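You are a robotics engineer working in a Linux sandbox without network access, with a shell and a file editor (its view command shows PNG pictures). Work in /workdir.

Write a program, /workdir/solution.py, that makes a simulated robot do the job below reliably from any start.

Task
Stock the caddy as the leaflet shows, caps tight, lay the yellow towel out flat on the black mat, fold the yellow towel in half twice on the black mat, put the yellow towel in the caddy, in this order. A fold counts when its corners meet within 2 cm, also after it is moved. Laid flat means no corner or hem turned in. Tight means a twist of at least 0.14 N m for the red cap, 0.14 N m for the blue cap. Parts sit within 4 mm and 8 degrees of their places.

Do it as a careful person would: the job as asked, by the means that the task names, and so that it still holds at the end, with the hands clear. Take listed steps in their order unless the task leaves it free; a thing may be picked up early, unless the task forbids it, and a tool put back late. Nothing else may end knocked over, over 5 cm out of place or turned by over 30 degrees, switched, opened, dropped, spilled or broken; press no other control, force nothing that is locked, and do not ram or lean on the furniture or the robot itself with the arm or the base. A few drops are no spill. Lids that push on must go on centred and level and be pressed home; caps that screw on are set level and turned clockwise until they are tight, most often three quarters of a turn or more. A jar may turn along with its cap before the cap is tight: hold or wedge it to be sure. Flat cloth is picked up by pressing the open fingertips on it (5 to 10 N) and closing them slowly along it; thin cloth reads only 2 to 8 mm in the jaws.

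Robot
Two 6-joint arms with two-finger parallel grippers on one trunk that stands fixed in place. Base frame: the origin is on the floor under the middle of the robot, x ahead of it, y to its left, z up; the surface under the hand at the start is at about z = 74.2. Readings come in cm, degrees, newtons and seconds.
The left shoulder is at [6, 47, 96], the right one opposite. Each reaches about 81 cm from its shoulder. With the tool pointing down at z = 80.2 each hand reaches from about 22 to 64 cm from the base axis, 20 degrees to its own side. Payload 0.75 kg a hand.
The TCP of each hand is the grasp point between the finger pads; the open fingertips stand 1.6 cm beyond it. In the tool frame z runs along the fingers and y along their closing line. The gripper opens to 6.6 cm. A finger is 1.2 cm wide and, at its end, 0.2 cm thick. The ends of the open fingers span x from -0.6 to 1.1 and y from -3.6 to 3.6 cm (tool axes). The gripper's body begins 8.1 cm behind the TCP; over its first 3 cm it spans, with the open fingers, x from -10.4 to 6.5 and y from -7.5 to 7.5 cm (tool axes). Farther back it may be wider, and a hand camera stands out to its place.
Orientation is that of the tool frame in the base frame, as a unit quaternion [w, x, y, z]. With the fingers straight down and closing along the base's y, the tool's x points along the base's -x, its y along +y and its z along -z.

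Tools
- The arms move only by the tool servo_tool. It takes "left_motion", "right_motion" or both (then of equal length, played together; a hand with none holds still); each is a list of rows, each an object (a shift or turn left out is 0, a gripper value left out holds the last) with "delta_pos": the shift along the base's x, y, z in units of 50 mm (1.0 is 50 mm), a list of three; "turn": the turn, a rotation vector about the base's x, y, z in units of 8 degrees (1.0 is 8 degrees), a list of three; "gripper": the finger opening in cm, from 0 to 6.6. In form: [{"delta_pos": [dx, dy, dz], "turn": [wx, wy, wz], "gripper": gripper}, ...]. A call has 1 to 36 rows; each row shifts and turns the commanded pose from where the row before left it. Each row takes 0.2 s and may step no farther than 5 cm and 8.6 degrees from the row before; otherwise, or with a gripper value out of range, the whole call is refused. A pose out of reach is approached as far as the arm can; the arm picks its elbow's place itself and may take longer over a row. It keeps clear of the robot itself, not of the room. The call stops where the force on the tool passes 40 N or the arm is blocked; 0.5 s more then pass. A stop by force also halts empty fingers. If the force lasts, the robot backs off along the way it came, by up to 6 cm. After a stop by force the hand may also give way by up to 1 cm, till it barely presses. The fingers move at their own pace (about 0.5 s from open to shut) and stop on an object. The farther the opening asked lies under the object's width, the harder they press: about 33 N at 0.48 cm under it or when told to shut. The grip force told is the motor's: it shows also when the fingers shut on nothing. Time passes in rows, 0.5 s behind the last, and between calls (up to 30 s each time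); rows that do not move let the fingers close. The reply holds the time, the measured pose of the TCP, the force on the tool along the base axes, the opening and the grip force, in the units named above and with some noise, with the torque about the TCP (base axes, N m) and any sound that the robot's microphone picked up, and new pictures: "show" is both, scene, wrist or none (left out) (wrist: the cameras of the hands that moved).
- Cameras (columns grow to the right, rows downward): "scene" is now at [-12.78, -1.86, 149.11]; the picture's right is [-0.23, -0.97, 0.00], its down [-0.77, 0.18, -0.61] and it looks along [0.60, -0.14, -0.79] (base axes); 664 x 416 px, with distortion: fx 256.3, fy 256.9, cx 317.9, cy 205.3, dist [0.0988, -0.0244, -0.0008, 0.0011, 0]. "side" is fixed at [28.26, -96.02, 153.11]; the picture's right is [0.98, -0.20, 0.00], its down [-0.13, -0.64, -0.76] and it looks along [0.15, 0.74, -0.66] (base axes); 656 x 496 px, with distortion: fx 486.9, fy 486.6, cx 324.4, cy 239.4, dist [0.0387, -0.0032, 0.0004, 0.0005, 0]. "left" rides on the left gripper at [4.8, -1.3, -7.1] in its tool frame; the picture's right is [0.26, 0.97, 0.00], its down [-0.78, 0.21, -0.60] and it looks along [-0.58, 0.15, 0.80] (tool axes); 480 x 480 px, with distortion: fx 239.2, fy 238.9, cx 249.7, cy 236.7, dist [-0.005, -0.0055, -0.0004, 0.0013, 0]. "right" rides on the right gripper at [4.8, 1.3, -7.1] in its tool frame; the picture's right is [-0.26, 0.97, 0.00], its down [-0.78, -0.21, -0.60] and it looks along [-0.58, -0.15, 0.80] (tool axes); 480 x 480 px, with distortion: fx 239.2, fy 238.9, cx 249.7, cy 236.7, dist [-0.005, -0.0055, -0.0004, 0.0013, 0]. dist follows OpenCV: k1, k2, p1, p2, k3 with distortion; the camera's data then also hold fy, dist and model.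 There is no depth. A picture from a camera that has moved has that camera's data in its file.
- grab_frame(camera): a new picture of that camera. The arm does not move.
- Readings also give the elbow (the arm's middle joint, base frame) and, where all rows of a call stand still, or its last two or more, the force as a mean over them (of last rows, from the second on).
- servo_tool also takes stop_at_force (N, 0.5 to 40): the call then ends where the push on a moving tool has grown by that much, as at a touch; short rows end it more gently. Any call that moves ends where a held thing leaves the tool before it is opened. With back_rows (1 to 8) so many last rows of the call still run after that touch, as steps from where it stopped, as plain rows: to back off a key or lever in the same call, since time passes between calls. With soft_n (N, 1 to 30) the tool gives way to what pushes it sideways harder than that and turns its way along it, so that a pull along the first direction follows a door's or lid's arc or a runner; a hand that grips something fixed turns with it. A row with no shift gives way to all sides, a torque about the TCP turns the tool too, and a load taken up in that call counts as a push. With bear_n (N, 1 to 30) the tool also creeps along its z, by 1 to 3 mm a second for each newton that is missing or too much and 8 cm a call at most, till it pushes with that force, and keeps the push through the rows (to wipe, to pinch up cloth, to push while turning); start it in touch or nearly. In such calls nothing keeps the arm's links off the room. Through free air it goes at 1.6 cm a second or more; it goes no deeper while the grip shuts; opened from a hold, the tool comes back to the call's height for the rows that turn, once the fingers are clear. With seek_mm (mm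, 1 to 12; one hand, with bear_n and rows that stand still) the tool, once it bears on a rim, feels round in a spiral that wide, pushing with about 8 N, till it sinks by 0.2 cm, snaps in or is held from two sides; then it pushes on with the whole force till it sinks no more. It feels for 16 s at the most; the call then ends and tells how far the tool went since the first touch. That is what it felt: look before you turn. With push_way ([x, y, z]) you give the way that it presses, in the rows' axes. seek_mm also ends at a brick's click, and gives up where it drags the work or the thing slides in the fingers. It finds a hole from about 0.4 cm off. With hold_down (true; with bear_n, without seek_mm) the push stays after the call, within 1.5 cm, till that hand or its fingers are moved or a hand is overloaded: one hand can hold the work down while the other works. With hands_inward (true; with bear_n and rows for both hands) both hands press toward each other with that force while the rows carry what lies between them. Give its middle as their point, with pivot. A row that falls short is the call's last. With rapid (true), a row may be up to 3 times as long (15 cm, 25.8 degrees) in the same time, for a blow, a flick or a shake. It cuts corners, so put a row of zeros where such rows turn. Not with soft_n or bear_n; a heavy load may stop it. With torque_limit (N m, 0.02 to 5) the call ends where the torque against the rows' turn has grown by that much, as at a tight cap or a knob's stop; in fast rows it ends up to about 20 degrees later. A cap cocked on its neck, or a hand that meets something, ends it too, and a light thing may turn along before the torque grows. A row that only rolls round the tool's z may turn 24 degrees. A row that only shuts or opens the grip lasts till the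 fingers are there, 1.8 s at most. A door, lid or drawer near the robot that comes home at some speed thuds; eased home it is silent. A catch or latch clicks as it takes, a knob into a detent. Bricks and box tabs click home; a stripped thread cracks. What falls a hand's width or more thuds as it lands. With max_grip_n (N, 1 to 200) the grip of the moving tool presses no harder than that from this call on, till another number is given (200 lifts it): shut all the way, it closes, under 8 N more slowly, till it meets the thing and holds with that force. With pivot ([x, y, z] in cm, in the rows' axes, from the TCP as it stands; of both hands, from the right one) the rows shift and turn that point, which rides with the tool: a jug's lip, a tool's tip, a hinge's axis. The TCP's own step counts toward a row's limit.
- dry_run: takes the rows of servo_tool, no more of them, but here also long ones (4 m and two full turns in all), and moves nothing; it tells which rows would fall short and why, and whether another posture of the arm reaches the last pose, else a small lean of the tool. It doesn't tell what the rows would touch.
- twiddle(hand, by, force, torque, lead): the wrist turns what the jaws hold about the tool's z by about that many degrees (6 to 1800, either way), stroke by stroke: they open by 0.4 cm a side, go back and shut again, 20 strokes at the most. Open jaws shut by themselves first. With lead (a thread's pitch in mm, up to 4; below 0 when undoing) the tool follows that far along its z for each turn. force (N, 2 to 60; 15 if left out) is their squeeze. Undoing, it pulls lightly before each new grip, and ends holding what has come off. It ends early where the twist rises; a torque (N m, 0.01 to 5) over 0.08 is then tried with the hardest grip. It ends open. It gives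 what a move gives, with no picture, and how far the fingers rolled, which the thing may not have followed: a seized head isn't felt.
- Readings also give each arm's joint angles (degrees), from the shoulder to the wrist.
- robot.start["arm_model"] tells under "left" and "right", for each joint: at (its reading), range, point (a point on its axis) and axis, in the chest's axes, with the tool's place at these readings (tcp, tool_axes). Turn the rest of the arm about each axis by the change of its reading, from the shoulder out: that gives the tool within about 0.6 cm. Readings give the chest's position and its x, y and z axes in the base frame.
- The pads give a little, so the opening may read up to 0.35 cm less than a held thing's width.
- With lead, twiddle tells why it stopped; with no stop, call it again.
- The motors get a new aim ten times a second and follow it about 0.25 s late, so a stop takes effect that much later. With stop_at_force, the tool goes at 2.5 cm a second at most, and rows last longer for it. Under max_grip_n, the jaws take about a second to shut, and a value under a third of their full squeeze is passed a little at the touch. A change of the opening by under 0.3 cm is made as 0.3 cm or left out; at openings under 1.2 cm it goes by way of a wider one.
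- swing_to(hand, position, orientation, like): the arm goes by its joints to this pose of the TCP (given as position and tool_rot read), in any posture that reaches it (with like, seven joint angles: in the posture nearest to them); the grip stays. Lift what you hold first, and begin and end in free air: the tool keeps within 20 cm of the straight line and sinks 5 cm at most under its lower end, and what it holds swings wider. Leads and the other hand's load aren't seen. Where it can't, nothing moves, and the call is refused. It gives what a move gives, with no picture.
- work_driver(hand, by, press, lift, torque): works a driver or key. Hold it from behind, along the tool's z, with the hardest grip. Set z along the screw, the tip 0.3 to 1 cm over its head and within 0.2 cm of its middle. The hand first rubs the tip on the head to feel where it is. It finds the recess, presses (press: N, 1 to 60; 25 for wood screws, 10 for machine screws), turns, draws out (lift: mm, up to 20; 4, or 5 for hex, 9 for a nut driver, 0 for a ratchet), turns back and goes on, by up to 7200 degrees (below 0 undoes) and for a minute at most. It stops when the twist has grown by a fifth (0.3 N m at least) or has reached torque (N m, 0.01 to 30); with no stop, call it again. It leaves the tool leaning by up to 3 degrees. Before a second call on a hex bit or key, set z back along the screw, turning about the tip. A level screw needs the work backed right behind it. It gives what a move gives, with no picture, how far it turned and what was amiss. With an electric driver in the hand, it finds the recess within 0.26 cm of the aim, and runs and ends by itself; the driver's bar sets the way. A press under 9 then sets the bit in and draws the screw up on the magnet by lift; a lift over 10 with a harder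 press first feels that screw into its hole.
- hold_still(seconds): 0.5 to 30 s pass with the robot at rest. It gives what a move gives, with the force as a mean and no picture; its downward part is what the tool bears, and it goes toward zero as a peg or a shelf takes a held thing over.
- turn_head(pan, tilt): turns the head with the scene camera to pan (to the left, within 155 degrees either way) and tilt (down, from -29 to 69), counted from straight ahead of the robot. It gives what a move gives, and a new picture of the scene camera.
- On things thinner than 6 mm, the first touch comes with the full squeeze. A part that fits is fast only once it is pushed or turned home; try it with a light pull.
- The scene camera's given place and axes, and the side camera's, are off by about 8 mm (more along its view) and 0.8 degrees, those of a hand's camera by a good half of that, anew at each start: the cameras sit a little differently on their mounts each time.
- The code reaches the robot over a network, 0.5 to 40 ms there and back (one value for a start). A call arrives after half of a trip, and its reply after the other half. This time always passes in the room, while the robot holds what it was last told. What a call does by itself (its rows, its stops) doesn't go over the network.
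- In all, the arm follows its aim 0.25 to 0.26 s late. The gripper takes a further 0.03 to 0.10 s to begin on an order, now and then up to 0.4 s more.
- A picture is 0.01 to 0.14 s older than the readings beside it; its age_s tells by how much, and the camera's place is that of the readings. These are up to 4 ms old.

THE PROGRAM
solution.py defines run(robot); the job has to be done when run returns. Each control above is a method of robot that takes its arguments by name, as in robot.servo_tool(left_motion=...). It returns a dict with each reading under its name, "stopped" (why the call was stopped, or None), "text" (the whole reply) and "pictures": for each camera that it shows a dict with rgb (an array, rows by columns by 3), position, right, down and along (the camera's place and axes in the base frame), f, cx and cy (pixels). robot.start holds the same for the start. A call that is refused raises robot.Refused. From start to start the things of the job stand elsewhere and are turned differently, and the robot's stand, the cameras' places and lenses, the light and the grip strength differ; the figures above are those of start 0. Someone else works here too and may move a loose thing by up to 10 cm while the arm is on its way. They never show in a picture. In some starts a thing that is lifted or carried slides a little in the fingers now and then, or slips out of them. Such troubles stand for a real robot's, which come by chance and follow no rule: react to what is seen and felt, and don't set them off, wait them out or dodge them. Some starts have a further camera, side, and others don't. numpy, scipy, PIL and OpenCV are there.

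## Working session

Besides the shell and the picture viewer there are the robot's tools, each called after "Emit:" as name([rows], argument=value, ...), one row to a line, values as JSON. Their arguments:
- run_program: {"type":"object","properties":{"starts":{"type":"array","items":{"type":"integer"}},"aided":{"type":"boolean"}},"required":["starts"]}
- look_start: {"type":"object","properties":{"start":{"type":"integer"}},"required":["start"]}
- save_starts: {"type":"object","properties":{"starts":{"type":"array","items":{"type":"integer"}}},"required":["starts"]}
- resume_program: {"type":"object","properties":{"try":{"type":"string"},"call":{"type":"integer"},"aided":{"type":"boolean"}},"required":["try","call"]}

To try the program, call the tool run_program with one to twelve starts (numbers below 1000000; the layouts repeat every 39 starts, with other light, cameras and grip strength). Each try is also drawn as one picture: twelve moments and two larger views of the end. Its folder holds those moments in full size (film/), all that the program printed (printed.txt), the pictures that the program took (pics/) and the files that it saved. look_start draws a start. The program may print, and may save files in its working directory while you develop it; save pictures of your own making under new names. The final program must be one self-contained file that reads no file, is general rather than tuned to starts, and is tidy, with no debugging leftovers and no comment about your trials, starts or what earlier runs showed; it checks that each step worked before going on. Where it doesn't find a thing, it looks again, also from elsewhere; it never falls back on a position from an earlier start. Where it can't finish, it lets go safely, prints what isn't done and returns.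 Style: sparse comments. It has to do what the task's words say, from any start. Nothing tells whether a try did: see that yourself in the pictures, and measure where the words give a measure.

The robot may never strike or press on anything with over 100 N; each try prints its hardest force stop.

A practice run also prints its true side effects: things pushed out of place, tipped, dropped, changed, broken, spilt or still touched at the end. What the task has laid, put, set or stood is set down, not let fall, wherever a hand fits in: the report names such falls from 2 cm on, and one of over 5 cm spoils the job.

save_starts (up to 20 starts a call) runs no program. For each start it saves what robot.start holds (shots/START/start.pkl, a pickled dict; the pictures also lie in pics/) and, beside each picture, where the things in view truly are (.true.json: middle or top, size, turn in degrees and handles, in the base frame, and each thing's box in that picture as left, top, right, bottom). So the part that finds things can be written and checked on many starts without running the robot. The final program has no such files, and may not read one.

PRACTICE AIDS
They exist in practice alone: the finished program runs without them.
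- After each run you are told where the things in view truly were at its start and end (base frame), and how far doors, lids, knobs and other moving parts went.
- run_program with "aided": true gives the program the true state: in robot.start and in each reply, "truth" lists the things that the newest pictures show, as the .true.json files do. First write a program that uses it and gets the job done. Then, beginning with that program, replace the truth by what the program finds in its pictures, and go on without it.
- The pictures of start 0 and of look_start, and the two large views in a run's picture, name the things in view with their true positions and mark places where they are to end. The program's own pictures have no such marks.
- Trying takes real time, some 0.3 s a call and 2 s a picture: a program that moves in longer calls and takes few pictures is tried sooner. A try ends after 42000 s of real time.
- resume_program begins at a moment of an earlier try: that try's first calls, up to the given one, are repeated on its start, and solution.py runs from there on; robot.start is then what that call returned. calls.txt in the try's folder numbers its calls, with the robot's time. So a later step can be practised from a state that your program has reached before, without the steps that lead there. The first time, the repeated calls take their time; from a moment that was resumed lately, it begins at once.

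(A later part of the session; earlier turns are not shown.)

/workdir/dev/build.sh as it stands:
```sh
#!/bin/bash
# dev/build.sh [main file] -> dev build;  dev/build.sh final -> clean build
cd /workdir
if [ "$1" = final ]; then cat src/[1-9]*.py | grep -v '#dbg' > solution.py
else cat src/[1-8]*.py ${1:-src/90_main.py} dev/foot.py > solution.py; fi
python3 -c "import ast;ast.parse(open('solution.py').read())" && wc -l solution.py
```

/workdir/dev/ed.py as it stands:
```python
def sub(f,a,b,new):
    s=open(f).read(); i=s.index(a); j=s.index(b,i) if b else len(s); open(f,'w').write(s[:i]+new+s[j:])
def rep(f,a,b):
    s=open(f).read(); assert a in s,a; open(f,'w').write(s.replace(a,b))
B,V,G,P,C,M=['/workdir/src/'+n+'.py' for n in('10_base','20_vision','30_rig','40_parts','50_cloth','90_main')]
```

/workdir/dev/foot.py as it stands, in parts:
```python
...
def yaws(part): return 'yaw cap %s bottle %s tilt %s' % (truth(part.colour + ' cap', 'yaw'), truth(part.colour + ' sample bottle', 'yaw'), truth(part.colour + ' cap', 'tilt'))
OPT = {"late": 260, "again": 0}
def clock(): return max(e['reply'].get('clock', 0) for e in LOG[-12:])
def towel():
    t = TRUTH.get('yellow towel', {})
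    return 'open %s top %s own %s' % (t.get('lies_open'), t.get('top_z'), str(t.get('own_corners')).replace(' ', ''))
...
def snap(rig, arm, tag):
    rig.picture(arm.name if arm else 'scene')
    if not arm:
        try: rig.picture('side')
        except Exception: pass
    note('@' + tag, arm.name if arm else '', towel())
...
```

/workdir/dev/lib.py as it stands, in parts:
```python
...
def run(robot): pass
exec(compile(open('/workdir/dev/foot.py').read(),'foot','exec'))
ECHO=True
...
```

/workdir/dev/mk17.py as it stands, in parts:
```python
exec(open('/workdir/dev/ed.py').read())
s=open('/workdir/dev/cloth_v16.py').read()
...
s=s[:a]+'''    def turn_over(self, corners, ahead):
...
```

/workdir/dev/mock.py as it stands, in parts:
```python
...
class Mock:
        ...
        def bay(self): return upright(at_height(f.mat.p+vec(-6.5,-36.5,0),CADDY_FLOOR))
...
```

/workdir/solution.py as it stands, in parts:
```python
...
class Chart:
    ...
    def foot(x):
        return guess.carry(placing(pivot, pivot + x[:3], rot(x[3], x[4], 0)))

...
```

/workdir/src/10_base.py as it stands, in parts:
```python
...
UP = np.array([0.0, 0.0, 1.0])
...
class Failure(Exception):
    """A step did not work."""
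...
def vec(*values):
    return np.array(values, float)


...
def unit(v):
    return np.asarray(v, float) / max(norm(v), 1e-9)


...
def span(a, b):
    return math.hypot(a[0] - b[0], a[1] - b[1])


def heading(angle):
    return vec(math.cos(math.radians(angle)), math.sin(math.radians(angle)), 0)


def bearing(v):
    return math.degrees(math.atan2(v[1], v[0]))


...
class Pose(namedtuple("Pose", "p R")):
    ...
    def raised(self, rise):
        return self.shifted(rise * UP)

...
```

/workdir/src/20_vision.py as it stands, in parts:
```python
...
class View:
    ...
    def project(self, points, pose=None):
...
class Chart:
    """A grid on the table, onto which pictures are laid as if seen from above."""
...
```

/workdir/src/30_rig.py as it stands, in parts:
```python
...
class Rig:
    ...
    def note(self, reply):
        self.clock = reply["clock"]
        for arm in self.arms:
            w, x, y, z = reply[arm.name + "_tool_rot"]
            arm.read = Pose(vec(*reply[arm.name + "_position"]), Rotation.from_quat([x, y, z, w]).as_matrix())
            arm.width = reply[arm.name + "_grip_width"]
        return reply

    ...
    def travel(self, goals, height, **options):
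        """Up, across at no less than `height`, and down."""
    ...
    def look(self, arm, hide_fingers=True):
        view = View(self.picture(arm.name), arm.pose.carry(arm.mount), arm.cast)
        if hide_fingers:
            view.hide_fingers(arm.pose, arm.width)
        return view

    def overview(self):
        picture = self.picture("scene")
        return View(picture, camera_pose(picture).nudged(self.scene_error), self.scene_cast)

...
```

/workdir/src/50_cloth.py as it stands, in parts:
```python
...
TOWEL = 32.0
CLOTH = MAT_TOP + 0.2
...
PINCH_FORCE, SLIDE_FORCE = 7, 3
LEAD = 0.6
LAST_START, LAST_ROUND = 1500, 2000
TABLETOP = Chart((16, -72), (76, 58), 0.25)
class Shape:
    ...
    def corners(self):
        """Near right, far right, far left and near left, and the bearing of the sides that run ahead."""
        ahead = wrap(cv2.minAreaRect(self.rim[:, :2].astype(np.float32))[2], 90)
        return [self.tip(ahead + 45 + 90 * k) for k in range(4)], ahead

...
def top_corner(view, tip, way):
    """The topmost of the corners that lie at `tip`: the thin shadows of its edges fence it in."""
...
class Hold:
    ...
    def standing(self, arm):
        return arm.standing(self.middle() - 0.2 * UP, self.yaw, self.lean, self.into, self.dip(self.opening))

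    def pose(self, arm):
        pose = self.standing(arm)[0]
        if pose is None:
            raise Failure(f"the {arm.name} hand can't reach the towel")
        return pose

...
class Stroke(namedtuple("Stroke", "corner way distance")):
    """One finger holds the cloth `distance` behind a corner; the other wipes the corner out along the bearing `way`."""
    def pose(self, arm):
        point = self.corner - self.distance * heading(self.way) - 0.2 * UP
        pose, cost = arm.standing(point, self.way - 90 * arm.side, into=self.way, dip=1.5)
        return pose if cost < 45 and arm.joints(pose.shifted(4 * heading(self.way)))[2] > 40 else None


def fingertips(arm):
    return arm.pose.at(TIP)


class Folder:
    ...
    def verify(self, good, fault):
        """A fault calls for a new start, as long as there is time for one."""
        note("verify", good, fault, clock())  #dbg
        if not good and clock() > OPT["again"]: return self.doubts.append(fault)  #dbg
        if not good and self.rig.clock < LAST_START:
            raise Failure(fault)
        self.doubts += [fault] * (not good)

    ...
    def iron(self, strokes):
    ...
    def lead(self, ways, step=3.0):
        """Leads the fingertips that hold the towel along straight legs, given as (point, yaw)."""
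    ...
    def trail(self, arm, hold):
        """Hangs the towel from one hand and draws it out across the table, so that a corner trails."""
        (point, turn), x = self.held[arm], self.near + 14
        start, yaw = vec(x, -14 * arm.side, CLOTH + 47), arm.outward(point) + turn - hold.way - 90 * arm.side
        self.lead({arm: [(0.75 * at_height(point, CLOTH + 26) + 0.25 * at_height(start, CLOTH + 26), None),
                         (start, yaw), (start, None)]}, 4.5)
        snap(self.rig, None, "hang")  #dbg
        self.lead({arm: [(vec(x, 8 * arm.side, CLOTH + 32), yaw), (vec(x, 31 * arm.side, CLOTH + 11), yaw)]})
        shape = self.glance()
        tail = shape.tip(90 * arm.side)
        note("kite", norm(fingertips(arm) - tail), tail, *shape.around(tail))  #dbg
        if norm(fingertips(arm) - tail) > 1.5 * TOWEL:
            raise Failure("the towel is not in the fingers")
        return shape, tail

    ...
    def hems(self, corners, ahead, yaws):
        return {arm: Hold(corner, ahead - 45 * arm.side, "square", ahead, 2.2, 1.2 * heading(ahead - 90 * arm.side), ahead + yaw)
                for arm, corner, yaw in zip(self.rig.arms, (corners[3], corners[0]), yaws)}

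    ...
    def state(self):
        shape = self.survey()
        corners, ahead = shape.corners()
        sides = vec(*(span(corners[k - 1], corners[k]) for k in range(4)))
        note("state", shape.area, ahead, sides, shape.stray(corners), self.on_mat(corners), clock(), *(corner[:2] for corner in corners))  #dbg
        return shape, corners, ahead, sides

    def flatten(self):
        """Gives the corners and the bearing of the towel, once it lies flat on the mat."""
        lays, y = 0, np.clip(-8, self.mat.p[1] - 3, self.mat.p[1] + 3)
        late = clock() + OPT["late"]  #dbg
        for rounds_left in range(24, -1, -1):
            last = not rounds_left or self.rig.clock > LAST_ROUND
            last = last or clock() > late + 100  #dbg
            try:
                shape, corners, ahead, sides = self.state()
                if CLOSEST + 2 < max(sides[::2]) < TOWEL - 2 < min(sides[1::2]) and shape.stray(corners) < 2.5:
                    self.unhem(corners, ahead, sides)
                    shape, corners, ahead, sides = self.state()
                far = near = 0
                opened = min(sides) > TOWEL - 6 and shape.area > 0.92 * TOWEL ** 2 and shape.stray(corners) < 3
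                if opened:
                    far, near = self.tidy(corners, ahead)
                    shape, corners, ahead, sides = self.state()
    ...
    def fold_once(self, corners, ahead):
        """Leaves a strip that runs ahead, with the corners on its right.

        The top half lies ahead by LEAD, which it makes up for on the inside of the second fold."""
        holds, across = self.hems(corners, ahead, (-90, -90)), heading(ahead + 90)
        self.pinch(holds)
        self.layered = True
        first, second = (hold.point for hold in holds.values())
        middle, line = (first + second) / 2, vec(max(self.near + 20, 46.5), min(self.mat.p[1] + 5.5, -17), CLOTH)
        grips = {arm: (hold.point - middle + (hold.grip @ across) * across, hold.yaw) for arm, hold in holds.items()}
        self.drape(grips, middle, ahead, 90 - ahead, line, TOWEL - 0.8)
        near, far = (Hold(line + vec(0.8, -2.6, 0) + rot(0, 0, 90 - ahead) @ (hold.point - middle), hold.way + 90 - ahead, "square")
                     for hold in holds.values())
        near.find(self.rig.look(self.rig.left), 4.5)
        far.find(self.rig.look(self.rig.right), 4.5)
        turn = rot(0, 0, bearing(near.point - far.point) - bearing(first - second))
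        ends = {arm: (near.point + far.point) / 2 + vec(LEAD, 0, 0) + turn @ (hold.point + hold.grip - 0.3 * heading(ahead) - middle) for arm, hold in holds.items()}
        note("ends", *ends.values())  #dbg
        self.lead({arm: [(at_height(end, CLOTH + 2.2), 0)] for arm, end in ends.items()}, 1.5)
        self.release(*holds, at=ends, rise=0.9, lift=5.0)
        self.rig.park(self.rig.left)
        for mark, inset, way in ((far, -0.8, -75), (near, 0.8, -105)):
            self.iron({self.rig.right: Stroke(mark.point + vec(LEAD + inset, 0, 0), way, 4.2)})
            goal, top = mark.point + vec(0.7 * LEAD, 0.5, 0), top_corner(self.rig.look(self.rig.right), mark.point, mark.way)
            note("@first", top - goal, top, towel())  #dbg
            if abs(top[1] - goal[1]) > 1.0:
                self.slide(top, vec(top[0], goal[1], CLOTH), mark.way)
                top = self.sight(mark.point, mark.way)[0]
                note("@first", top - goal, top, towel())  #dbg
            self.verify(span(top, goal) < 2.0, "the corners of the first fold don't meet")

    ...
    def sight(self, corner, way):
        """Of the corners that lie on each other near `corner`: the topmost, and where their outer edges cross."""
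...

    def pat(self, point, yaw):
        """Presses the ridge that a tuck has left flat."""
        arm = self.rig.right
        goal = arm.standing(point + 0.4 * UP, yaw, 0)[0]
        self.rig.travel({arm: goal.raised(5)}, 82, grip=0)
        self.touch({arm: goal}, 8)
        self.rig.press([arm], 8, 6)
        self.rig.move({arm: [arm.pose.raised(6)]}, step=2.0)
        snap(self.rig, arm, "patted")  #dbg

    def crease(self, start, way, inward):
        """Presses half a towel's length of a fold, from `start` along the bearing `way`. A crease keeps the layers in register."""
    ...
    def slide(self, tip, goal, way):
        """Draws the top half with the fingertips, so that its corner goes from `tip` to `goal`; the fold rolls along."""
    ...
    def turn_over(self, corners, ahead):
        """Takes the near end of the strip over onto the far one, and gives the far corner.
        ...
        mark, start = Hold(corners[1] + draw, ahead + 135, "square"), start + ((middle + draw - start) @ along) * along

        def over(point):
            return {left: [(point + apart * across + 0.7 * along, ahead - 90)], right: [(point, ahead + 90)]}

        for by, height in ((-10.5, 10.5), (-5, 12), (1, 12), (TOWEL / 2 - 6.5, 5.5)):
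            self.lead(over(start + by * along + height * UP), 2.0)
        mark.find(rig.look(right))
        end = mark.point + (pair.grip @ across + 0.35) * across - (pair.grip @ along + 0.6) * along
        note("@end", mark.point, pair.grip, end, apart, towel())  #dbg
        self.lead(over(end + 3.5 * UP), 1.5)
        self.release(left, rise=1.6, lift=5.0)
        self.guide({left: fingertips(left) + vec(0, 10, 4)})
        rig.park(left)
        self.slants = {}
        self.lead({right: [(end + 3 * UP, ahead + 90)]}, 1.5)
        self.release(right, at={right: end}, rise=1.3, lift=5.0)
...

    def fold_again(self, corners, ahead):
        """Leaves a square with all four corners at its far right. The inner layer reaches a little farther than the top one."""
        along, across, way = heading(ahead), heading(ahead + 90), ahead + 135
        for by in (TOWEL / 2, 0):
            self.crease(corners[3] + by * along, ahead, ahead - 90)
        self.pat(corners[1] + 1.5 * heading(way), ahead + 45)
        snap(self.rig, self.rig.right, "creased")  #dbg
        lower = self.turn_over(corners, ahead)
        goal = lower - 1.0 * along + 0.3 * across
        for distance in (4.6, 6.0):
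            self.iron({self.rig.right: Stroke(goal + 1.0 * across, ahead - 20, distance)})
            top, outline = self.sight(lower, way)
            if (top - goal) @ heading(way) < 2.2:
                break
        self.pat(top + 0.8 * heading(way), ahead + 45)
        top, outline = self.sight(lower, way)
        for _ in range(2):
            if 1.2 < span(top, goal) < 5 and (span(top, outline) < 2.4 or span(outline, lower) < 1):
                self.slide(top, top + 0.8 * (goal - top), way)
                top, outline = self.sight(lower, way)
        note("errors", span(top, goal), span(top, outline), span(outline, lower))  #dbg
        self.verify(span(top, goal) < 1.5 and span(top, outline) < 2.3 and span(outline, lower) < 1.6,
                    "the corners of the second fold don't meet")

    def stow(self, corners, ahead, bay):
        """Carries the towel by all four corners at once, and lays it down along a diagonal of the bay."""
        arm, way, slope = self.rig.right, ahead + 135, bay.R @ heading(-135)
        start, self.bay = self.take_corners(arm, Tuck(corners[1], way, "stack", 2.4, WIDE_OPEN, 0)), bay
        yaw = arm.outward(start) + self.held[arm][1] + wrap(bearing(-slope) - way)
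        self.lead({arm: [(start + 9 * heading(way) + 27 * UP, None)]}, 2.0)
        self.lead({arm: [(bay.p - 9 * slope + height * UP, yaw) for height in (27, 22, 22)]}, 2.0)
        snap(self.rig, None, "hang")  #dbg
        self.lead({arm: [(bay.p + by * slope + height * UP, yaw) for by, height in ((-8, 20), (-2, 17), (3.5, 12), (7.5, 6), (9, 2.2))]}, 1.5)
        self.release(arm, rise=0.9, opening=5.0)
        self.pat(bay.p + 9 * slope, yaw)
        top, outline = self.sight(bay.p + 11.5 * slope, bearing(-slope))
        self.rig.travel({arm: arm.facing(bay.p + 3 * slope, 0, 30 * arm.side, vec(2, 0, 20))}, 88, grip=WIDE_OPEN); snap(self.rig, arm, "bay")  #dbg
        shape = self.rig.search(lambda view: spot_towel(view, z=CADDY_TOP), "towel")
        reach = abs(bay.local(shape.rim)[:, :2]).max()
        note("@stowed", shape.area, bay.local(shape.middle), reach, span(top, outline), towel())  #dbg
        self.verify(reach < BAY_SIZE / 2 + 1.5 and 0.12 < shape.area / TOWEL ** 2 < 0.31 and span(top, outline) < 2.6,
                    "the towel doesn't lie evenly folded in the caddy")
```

View /workdir/v/a.png

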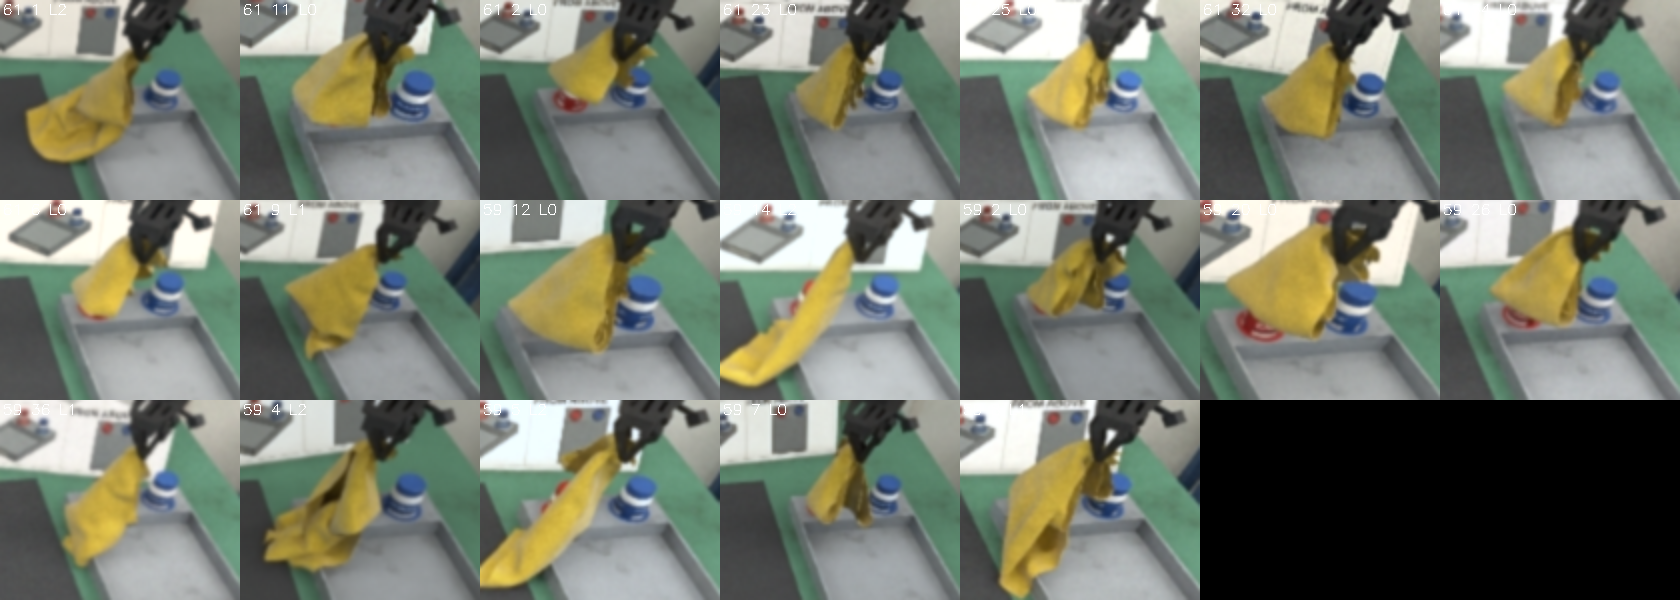

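```bash
cd /workdir; python3 - <<'E'
exec(open('/workdir/dev/ed.py').read())
# fold 1
rep(C,'''        ends = {arm: (near.point + far.point) / 2 + vec(LEAD, 0, 0) + turn @ (hold.point + hold.grip - 0.3 * heading(ahead) - middle) for arm, hold in holds.items()}
''','''        ends = {arm: (near.point + far.point) / 2 + vec(LEAD, 0, 0) + turn @ (hold.point + hold.grip - more * heading(ahead) - middle)
                for (arm, hold), more in zip(holds.items(), (0.8, 0.3))}
''')
rep(C,'''            self.iron({self.rig.right: Stroke(mark.point + vec(LEAD + inset, 0, 0), way, 4.2)})
            goal, top = mark.point + vec(0.7 * LEAD, 0.5, 0), top_corner(self.rig.look(self.rig.right), mark.point, mark.way)
            note("@first", top - goal, top, towel())  #dbg
            if abs(top[1] - goal[1]) > 1.0:
                self.slide(top, vec(top[0], goal[1], CLOTH), mark.way)
                top = self.sight(mark.point, mark.way)[0]
                note("@first", top - goal, top, towel())  #dbg
''','''            self.pat(mark.point + vec(LEAD + 1.6 * inset, 1.8, 0), -90)
            goal, top = mark.point + vec(0.5 * LEAD, 0.6, 0), self.sight(mark.point, mark.way)[0]
            note("@first", top - goal, top, towel())  #dbg
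            if (top - goal) @ heading(mark.way) > 1.6:
                self.iron({self.rig.right: Stroke(mark.point + vec(LEAD + inset, 0, 0), way, 4.2)})
                top = self.sight(mark.point, mark.way)[0]
                note("@first", top - goal, top, towel())  #dbg
            if abs(top[1] - goal[1]) > 1.2:
                self.slide(top, vec(top[0], goal[1], CLOTH), mark.way)
                top = self.sight(mark.point, mark.way)[0]
                note("@first", top - goal, top, towel())  #dbg
''')
# pat
rep(C,'''    def pat(self, point, yaw):
        """Presses the ridge that a tuck has left flat."""
        arm = self.rig.right
        goal = arm.standing(point + 0.4 * UP, yaw, 0)[0]
        self.rig.travel({arm: goal.raised(5)}, 82, grip=0)
''','''    def pat(self, point, yaw, opening=0.0):
        """Presses the ridge that a pinch has left flat."""
        arm = self.rig.right
        goal = arm.standing(point + 0.4 * UP, yaw, 0)[0]
        if goal is None:
            raise Failure("the right hand can't reach the towel")
        self.rig.travel({arm: goal.raised(5)}, 82, grip=opening)
''')
# fold 2
rep(C,'''(pair.grip @ across + 0.35) * across - (pair.grip @ along + 0.6) * along''','''(pair.grip @ across + 0.75) * across - (pair.grip @ along + SHORT) * along''')
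rep(C,'''LEAD = 0.6
''','''LEAD, SHORT = 0.6, 2.6
''')
a=open(C).read(); i=a.index('    def fold_again'); j=a.index('    def stow')
a=a[:i]+'''    def fold_again(self, corners, ahead):
        """Leaves a square with all four corners at its far right.

        The top half is set down short and then drawn out, but not all the way: it gains on the lowest layer when it is carried."""
        along, across, way = heading(ahead), heading(ahead + 90), ahead + 135
        for by in (TOWEL / 2, 0):
            self.crease(corners[3] + by * along, ahead, ahead - 90)
        snap(self.rig, self.rig.right, "creased")  #dbg
        lower = self.turn_over(corners, ahead)
        laid, goal = lower - (SHORT + 0.4) * along + 0.7 * across, lower - 1.8 * along + 0.5 * across
        for distance in (4.6, 6.0):
            self.iron({self.rig.right: Stroke(laid + across, ahead - 20, distance)})
            top, outline = self.sight(lower, way)
            if (top - laid) @ heading(way) < 2.2:
                break
        for depth in (2.0, 0.9):
            self.pat(top - depth * along + 1.5 * across, ahead, 1.6)
        top, outline = self.sight(lower, way)
        for _ in range(3):
            if 0.8 + 0.5 * ((top - goal) @ along > 0) < span(top, goal) < 5 and span(outline, lower) < 1.6:
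                self.slide(top, top + 0.9 * (goal - top), way)
                top, outline = self.sight(lower, way)
        note("errors", top - goal, span(top, outline), outline - lower)  #dbg
        self.verify(span(top, goal) < 1.5 and span(top, outline) < 2.9 and span(outline, lower) < 1.6 and (outline - lower) @ along < 0.8,
                    "the corners of the second fold don't meet")

    def dangle(self, arm):
        """How far the towel hangs down from the fingertips."""
        view, tips, plane = self.rig.overview(), fingertips(arm), Chart((-12, 0), (12, 40), 0.5).xy
        points = tips + plane[..., :1] * heading(bearing(tips - view.pose.p) + 90) - plane[..., 1:] * UP
        yellow = cv2.remap(view.share["yellow"], view.project(points).astype(np.float32), None, cv2.INTER_LINEAR) > 0.5
        return plane[yellow.sum(0) * yellow > 2][:, 1].max(initial=0)

'''+a[j:]
open(C,'w').write(a)
rep(C,'''        snap(self.rig, None, "hang")  #dbg
        self.lead({arm: [(bay.p + by''','''        snap(self.rig, None, "hang")  #dbg
        note("dangle", self.dangle(arm))  #dbg
        self.verify(self.dangle(arm) < 0.7 * TOWEL, "a corner of the towel slips out of the fingers")
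        self.lead({arm: [(bay.p + by''')
rep(C,'''        top, outline = self.sight(bay.p + 11.5 * slope, bearing(-slope))
''','''        top, outline = self.sight(bay.p + 11.5 * slope, bearing(-slope))
        if 1.8 < span(top, outline) < 4:
            self.slide(top, outline + 0.9 * unit(top - outline), bearing(-slope))
            top, outline = self.sight(outline, bearing(-slope))
''')
rep(C,'''and span(top, outline) < 2.6,''','''and span(top, outline) < 2.2,''')
E
cp src/50_cloth.py dev/cloth_v18.py; dev/build.sh; cat dev/mock.py | head -70; timeout 300 python3 dev/mock.py 44.5 -8 1 late=140 lax=1 again=0 2>&1 | tail -30
```

```text
1897 solution.py
import sys
exec(open('/workdir/dev/lib.py').read())
from scipy.spatial.transform import Rotation as Ro
S0=shot(0)
def _hand():
    P=[[x,y,z] for x in np.linspace(-10.4,7,18) for y in np.linspace(-7.5,7.5,16) for z in(-8.1,-9.5,-11.1,-13) if x in(-10.4,7) or abs(y)==7.5 or z==-8.1]
    P+=[[5*np.cos(a),5*np.sin(a),z] for a in np.linspace(0,6.2,20) for z in np.arange(-24,-12,2.)]
    P+=[[x,y,z] for z in np.arange(-8,1.7,1.) for x in(-1,1) for y in(-3.5,0,3.5)]
    return np.array(P)
HANDP=_hand()
from scipy.spatial import cKDTree
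def gap(a,b):
    return 99 if norm(a.p-b.p)>35 else cKDTree(a.at(HANDP)).query(b.at(HANDP))[0].min()
class Mock:
    Refused=RuntimeError
    def __init__(self,mat,seed,S=32.,N=15):
        self.rng=rng=np.random.default_rng(seed); self.mat=mat; self.N=N; self.clock=0.; self.film=[]; self.gap=(99,)
        g=np.mgrid[0:N,0:N].reshape(2,-1).T*S/(N-1); self.uv=g; idx=np.arange(N*N).reshape(N,N)
        E=[(idx[:-1],idx[1:],1),(idx[:,:-1],idx[:,1:],1),(idx[:-1,:-1],idx[1:,1:],.7),(idx[1:,:-1],idx[:-1,1:],.7),(idx[:-2],idx[2:],.08),(idx[:,:-2],idx[:,2:],.08)]
        self.a=np.concatenate([e[0].ravel() for e in E]); self.b=np.concatenate([e[1].ravel() for e in E]); self.k=np.concatenate([np.full(e[0].size,e[2]) for e in E])
        self.l=np.linalg.norm(g[self.a]-g[self.b],axis=1)
        self.quads=np.stack([idx[:-1,:-1],idx[1:,:-1],idx[1:,1:],idx[:-1,1:]],-1).reshape(-1,4); self.cs=[idx[0,0],idx[-1,0],idx[-1,-1],idx[0,-1]]
        u,v=(g[:,0]+g[:,1]-S)/2**.5,(g[:,0]-g[:,1])/2**.5
        self.x=np.column_stack([56+v*.3+np.sin(u/3+rng.random()*6),25+u*.6,77+2*np.sin(v*.9)+rng.random(N*N)*.3]); self.v=0*self.x
        self.arms={'left':Arm('left',1),'right':Arm('right',-1)}; self.pose={n:a.parked for n,a in self.arms.items()}; self.w={n:6.6 for n in self.arms}; self.att={n:None for n in self.arms}
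        self.mount={n:rawpose_rel(n) for n in self.arms}
        for _ in range(40): self.step()
        self.start=self.reply()
    def step(self,dt=.025):
        x0=self.x.copy(); self.v[:,2]-=981*dt*.6; self.v*=.9; x=self.x+self.v*dt; n=len(x); push=np.zeros(n)
        for it in range(14):
            d=x[self.b]-x[self.a]; L=np.linalg.norm(d,axis=1)+1e-9; c=d*((L-self.l)/L*self.k*.27)[:,None]
            for j in range(3): x[:,j]+=np.bincount(self.a,c[:,j],n)-np.bincount(self.b,c[:,j],n)
            for nme,at in self.att.items():
                if at is not None:
                    tip=self.pose[nme].at(TIP); r=x-tip; L=np.linalg.norm(r,axis=1)+1e-9; x=tip+r*np.minimum(1,at[1]/L)[:,None]
            pen=np.maximum(74.35-x[:,2],0); x[:,2]+=pen; t=x[:,:2]-x0[:,:2]; L=np.linalg.norm(t,axis=1)+1e-9; push+=pen*.8; use=np.minimum(L,push); push-=use; x[:,:2]-=t*(use/L)[:,None]
        self.v=(x-x0)/dt; self.x=x; self.clock+=dt
    def reply(self,pics={}):
        r={'stopped':None,'text':'','clock':self.clock,'pictures':pics,'truth':[{'name':'yellow towel','own_corners':self.x[self.cs].round(1).tolist(),'top_z':round(self.x[:,2].max(),1)}]}
        for n,p in self.pose.items():
            q=Ro.from_matrix(p.R).as_quat(); r[n+'_position']=p.p.tolist(); r[n+'_tool_rot']=[q[3],*q[:3]]; r[n+'_grip_width']=self.w[n] if self.att[n] is None else .25; r[n+'_finger_force']=0; r[n+'_ft_force']=r[n+'_torque']=[0,0,0]
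        if all(a is not None for a in self.att.values()) and self.pose['left'].p[2]>100:
            D=np.linalg.norm(self.uv[self.att['left'][0]].mean(0)-self.uv[self.att['right'][0]].mean(0)); d=self.pose['left'].at(TIP)-self.pose['right'].at(TIP); e=max(norm(d)-D,0)*.35*unit(d)
            r['left_position']=(self.pose['left'].p-e).tolist(); r['right_position']=(self.pose['right'].p+e).tolist()
        return r
    def servo_tool(self,left_motion=None,right_motion=None,**o):
        M={n:m for n,m in(('left',left_motion),('right',right_motion)) if m}
        assert len({len(m) for m in M.values()})==1 and len(next(iter(M.values())))<=36
        for k in range(len(next(iter(M.values())))):
            for s in range(8):
                for n,m in M.items():
                    d,t=np.array(m[k].get('delta_pos',[0,0,0]))*5,np.array(m[k].get('turn',[0,0,0]))*8; assert norm(d)<=5*(3 if o.get('rapid') else 1) and norm(t)<=8.6*(3 if o.get('rapid') else 1)
                    self.pose[n]=self.pose[n].nudged(np.r_[d,t]/8)
                if any(a is not None for a in self.att.values()) or abs(self.v).max()>3: self.step()
                else: self.clock+=.025
            for n,m in M.items():
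                q=self.arms[n].joints(self.pose[n])
                if not(-97<q[1]<72 and 20<q[2]<170 and abs(q[4])<124 and abs(q[5])<172) or norm(self.arms[n].forward(q).p-self.pose[n].p)>.1: print('!! limit',n,q,self.pose[n].p)
                w=m[k].get('gripper')
                if w is not None:
                    if w==0 and self.w[n]>0:
                        d=np.linalg.norm((self.x-self.pose[n].at(TIP))[:,:2],axis=1); near=np.where(d<max(1.6,d.min()+.01))[0]
                        if d.min()<2.2 and self.pose[n].at(TIP)[2]<76.5: self.att[n]=(near,np.maximum((np.linalg.norm(self.uv[:,None]-self.uv[near],axis=2)+d[near]*.5).min(1),.01))
                    if w>0: self.att[n]=None
                    self.w[n]=w
            g=gap(self.pose['left'],self.pose['right'])
            if g<self.gap[0]: self.gap=(g,self.pose['left'].p,self.pose['right'].p)
        for _ in range(20): self.step()
        return self.reply()
!! limit right [ 27.35  68.78  19.08   6.68  82.59 -46.54] [ 61.26 -15.83  82.85]
!! limit right [ 27.64  69.07  18.42   5.75  83.03 -53.96] [ 61.25 -15.83  82.86]
!! limit right [ 27.93  68.78  18.92   4.81  82.76 -61.43] [ 61.24 -15.83  82.88]
1 state 537.56 -37.18 [20.59 21.98 24.96 21.92] 2.82 False 1.00 [45.00 25.00] [57.25 6.75] [70.75 27.75] [55.00 43.00]
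1 judged False False 0 0
67 FAIL the towel doesn't open
75 state 476.62 -11.77 [38.21 5.71 39.78 7.65] 11.27 False 95.90 [51.25 -15.25] [56.25 -18.00] [62.75 21.25] [55.25 22.75]
75 judged False False 0 0
170 state 1071.19 -0.58 [32.51 32.25 31.51 32.27] 0.72 False 216.00 [33.50 -16.00] [65.75 -16.00] [66.50 15.50] [34.25 16.50]
178 state 1071.19 -0.58 [32.51 32.25 31.51 32.27] 0.72 False 225.50 [33.50 -16.00] [65.75 -16.00] [66.50 15.50] [34.25 16.50]
178 judged True True 0.15 0.07
207 state 995.75 0.00 [30.75 32.75 31.00 32.75] 2.75 True 257.00 [26.25 -23.50] [59.00 -23.50] [59.00 7.50] [26.25 7.25]
215 state 995.75 0.00 [30.75 32.75 31.00 32.75] 2.75 True 267.30 [26.25 -23.50] [59.00 -23.50] [59.00 7.50] [26.25 7.25]
215 judged True False 0.10 0.21
258 verify True the corners of the first fold don't meet 324.10
277 verify True the corners of the first fold don't meet 351.30
279 state 536.38 0.90 [15.75 33.63 13.00 33.75] 2.35 True 354.80 [31.25 -18.00] [64.75 -15.00] [64.75 -2.00] [31.00 -2.25]
318 @peeled 0.00 [34.36 -14.99 74.40] open None top 82.3 own [[61.1,-14.1,74.4],[62.2,-16.5,74.4],[34.1,-10.8,81.6],[36.7,-14.2,78
337 @end [49.51 -15.34 74.40] [3.16 2.73 0.00] [43.66 -11.99 74.40] 10.00 open None top 83.0 own [[49.5,-15.4,74.4],[46.9,-18.1,74
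385 errors [4.17 1.26 0.00] 1.87 [2.44 -0.14 0.00]
385 verify False the corners of the second fold don't meet 468.40
387 state 308.31 6.84 [16.57 17.77 13.37 17.03] 3.05 True 473.90 [35.25 -18.00] [52.50 -13.75] [50.75 -0.50] [33.75 -1.50]
400 @peeled 0.00 [49.69 -15.33 74.40] open None top 80.8 own [[45.8,-12.2,80.8],[46.9,-18.1,74.4],[48.0,-13.5,79.8],[45.8,-12.2,80
405 verify False a corner of the towel slips out of the fingers 495.10
426 @stowed 406.44 [0.68 3.49 0.00] 15.25 1.06 open None top 78.3 own [[28.6,-48.6,74.4],[52.8,-30.8,74.5],[30.4,-52.4,75.6],[31.4
426 verify False the towel doesn't lie evenly folded in the caddy 518.20
clock 518.1999999998026 gap (np.float64(2.0533345538104433), array([32.26,  1.76, 94.84]), array([60.4 ,  1.12, 94.48]))
```

```bash
cd /workdir; python3 - <<'E'
exec(open('/workdir/dev/ed.py').read())
rep('/workdir/dev/foot.py','OPT = {"late": 260, "again": 0}','OPT = {"late": 260, "again": 950, "stop": 1080}')
rep(C,'''            last = last or clock() > late + 100  #dbg
''','''            last = last or clock() > late + 100  #dbg
            if clock() > OPT["stop"]: self.state(); raise RuntimeError("time")  #dbg
''')
rep(C,'''        holds, across = self.hems(corners, ahead, (-90, -90)), heading(ahead + 90)
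''','''        if clock() > OPT["stop"] - 200: raise RuntimeError("time")  #dbg
        holds, across = self.hems(corners, ahead, (-90, -90)), heading(ahead + 90)
''')
E
cp src/50_cloth.py dev/cloth_v18.py; dev/build.sh; python3 -c "import importlib.util as u;s=u.spec_from_file_location('s','solution.py');m=u.module_from_spec(s);s.loader.exec_module(m);print('ok')"
```

```text
1899 solution.py
ok
```

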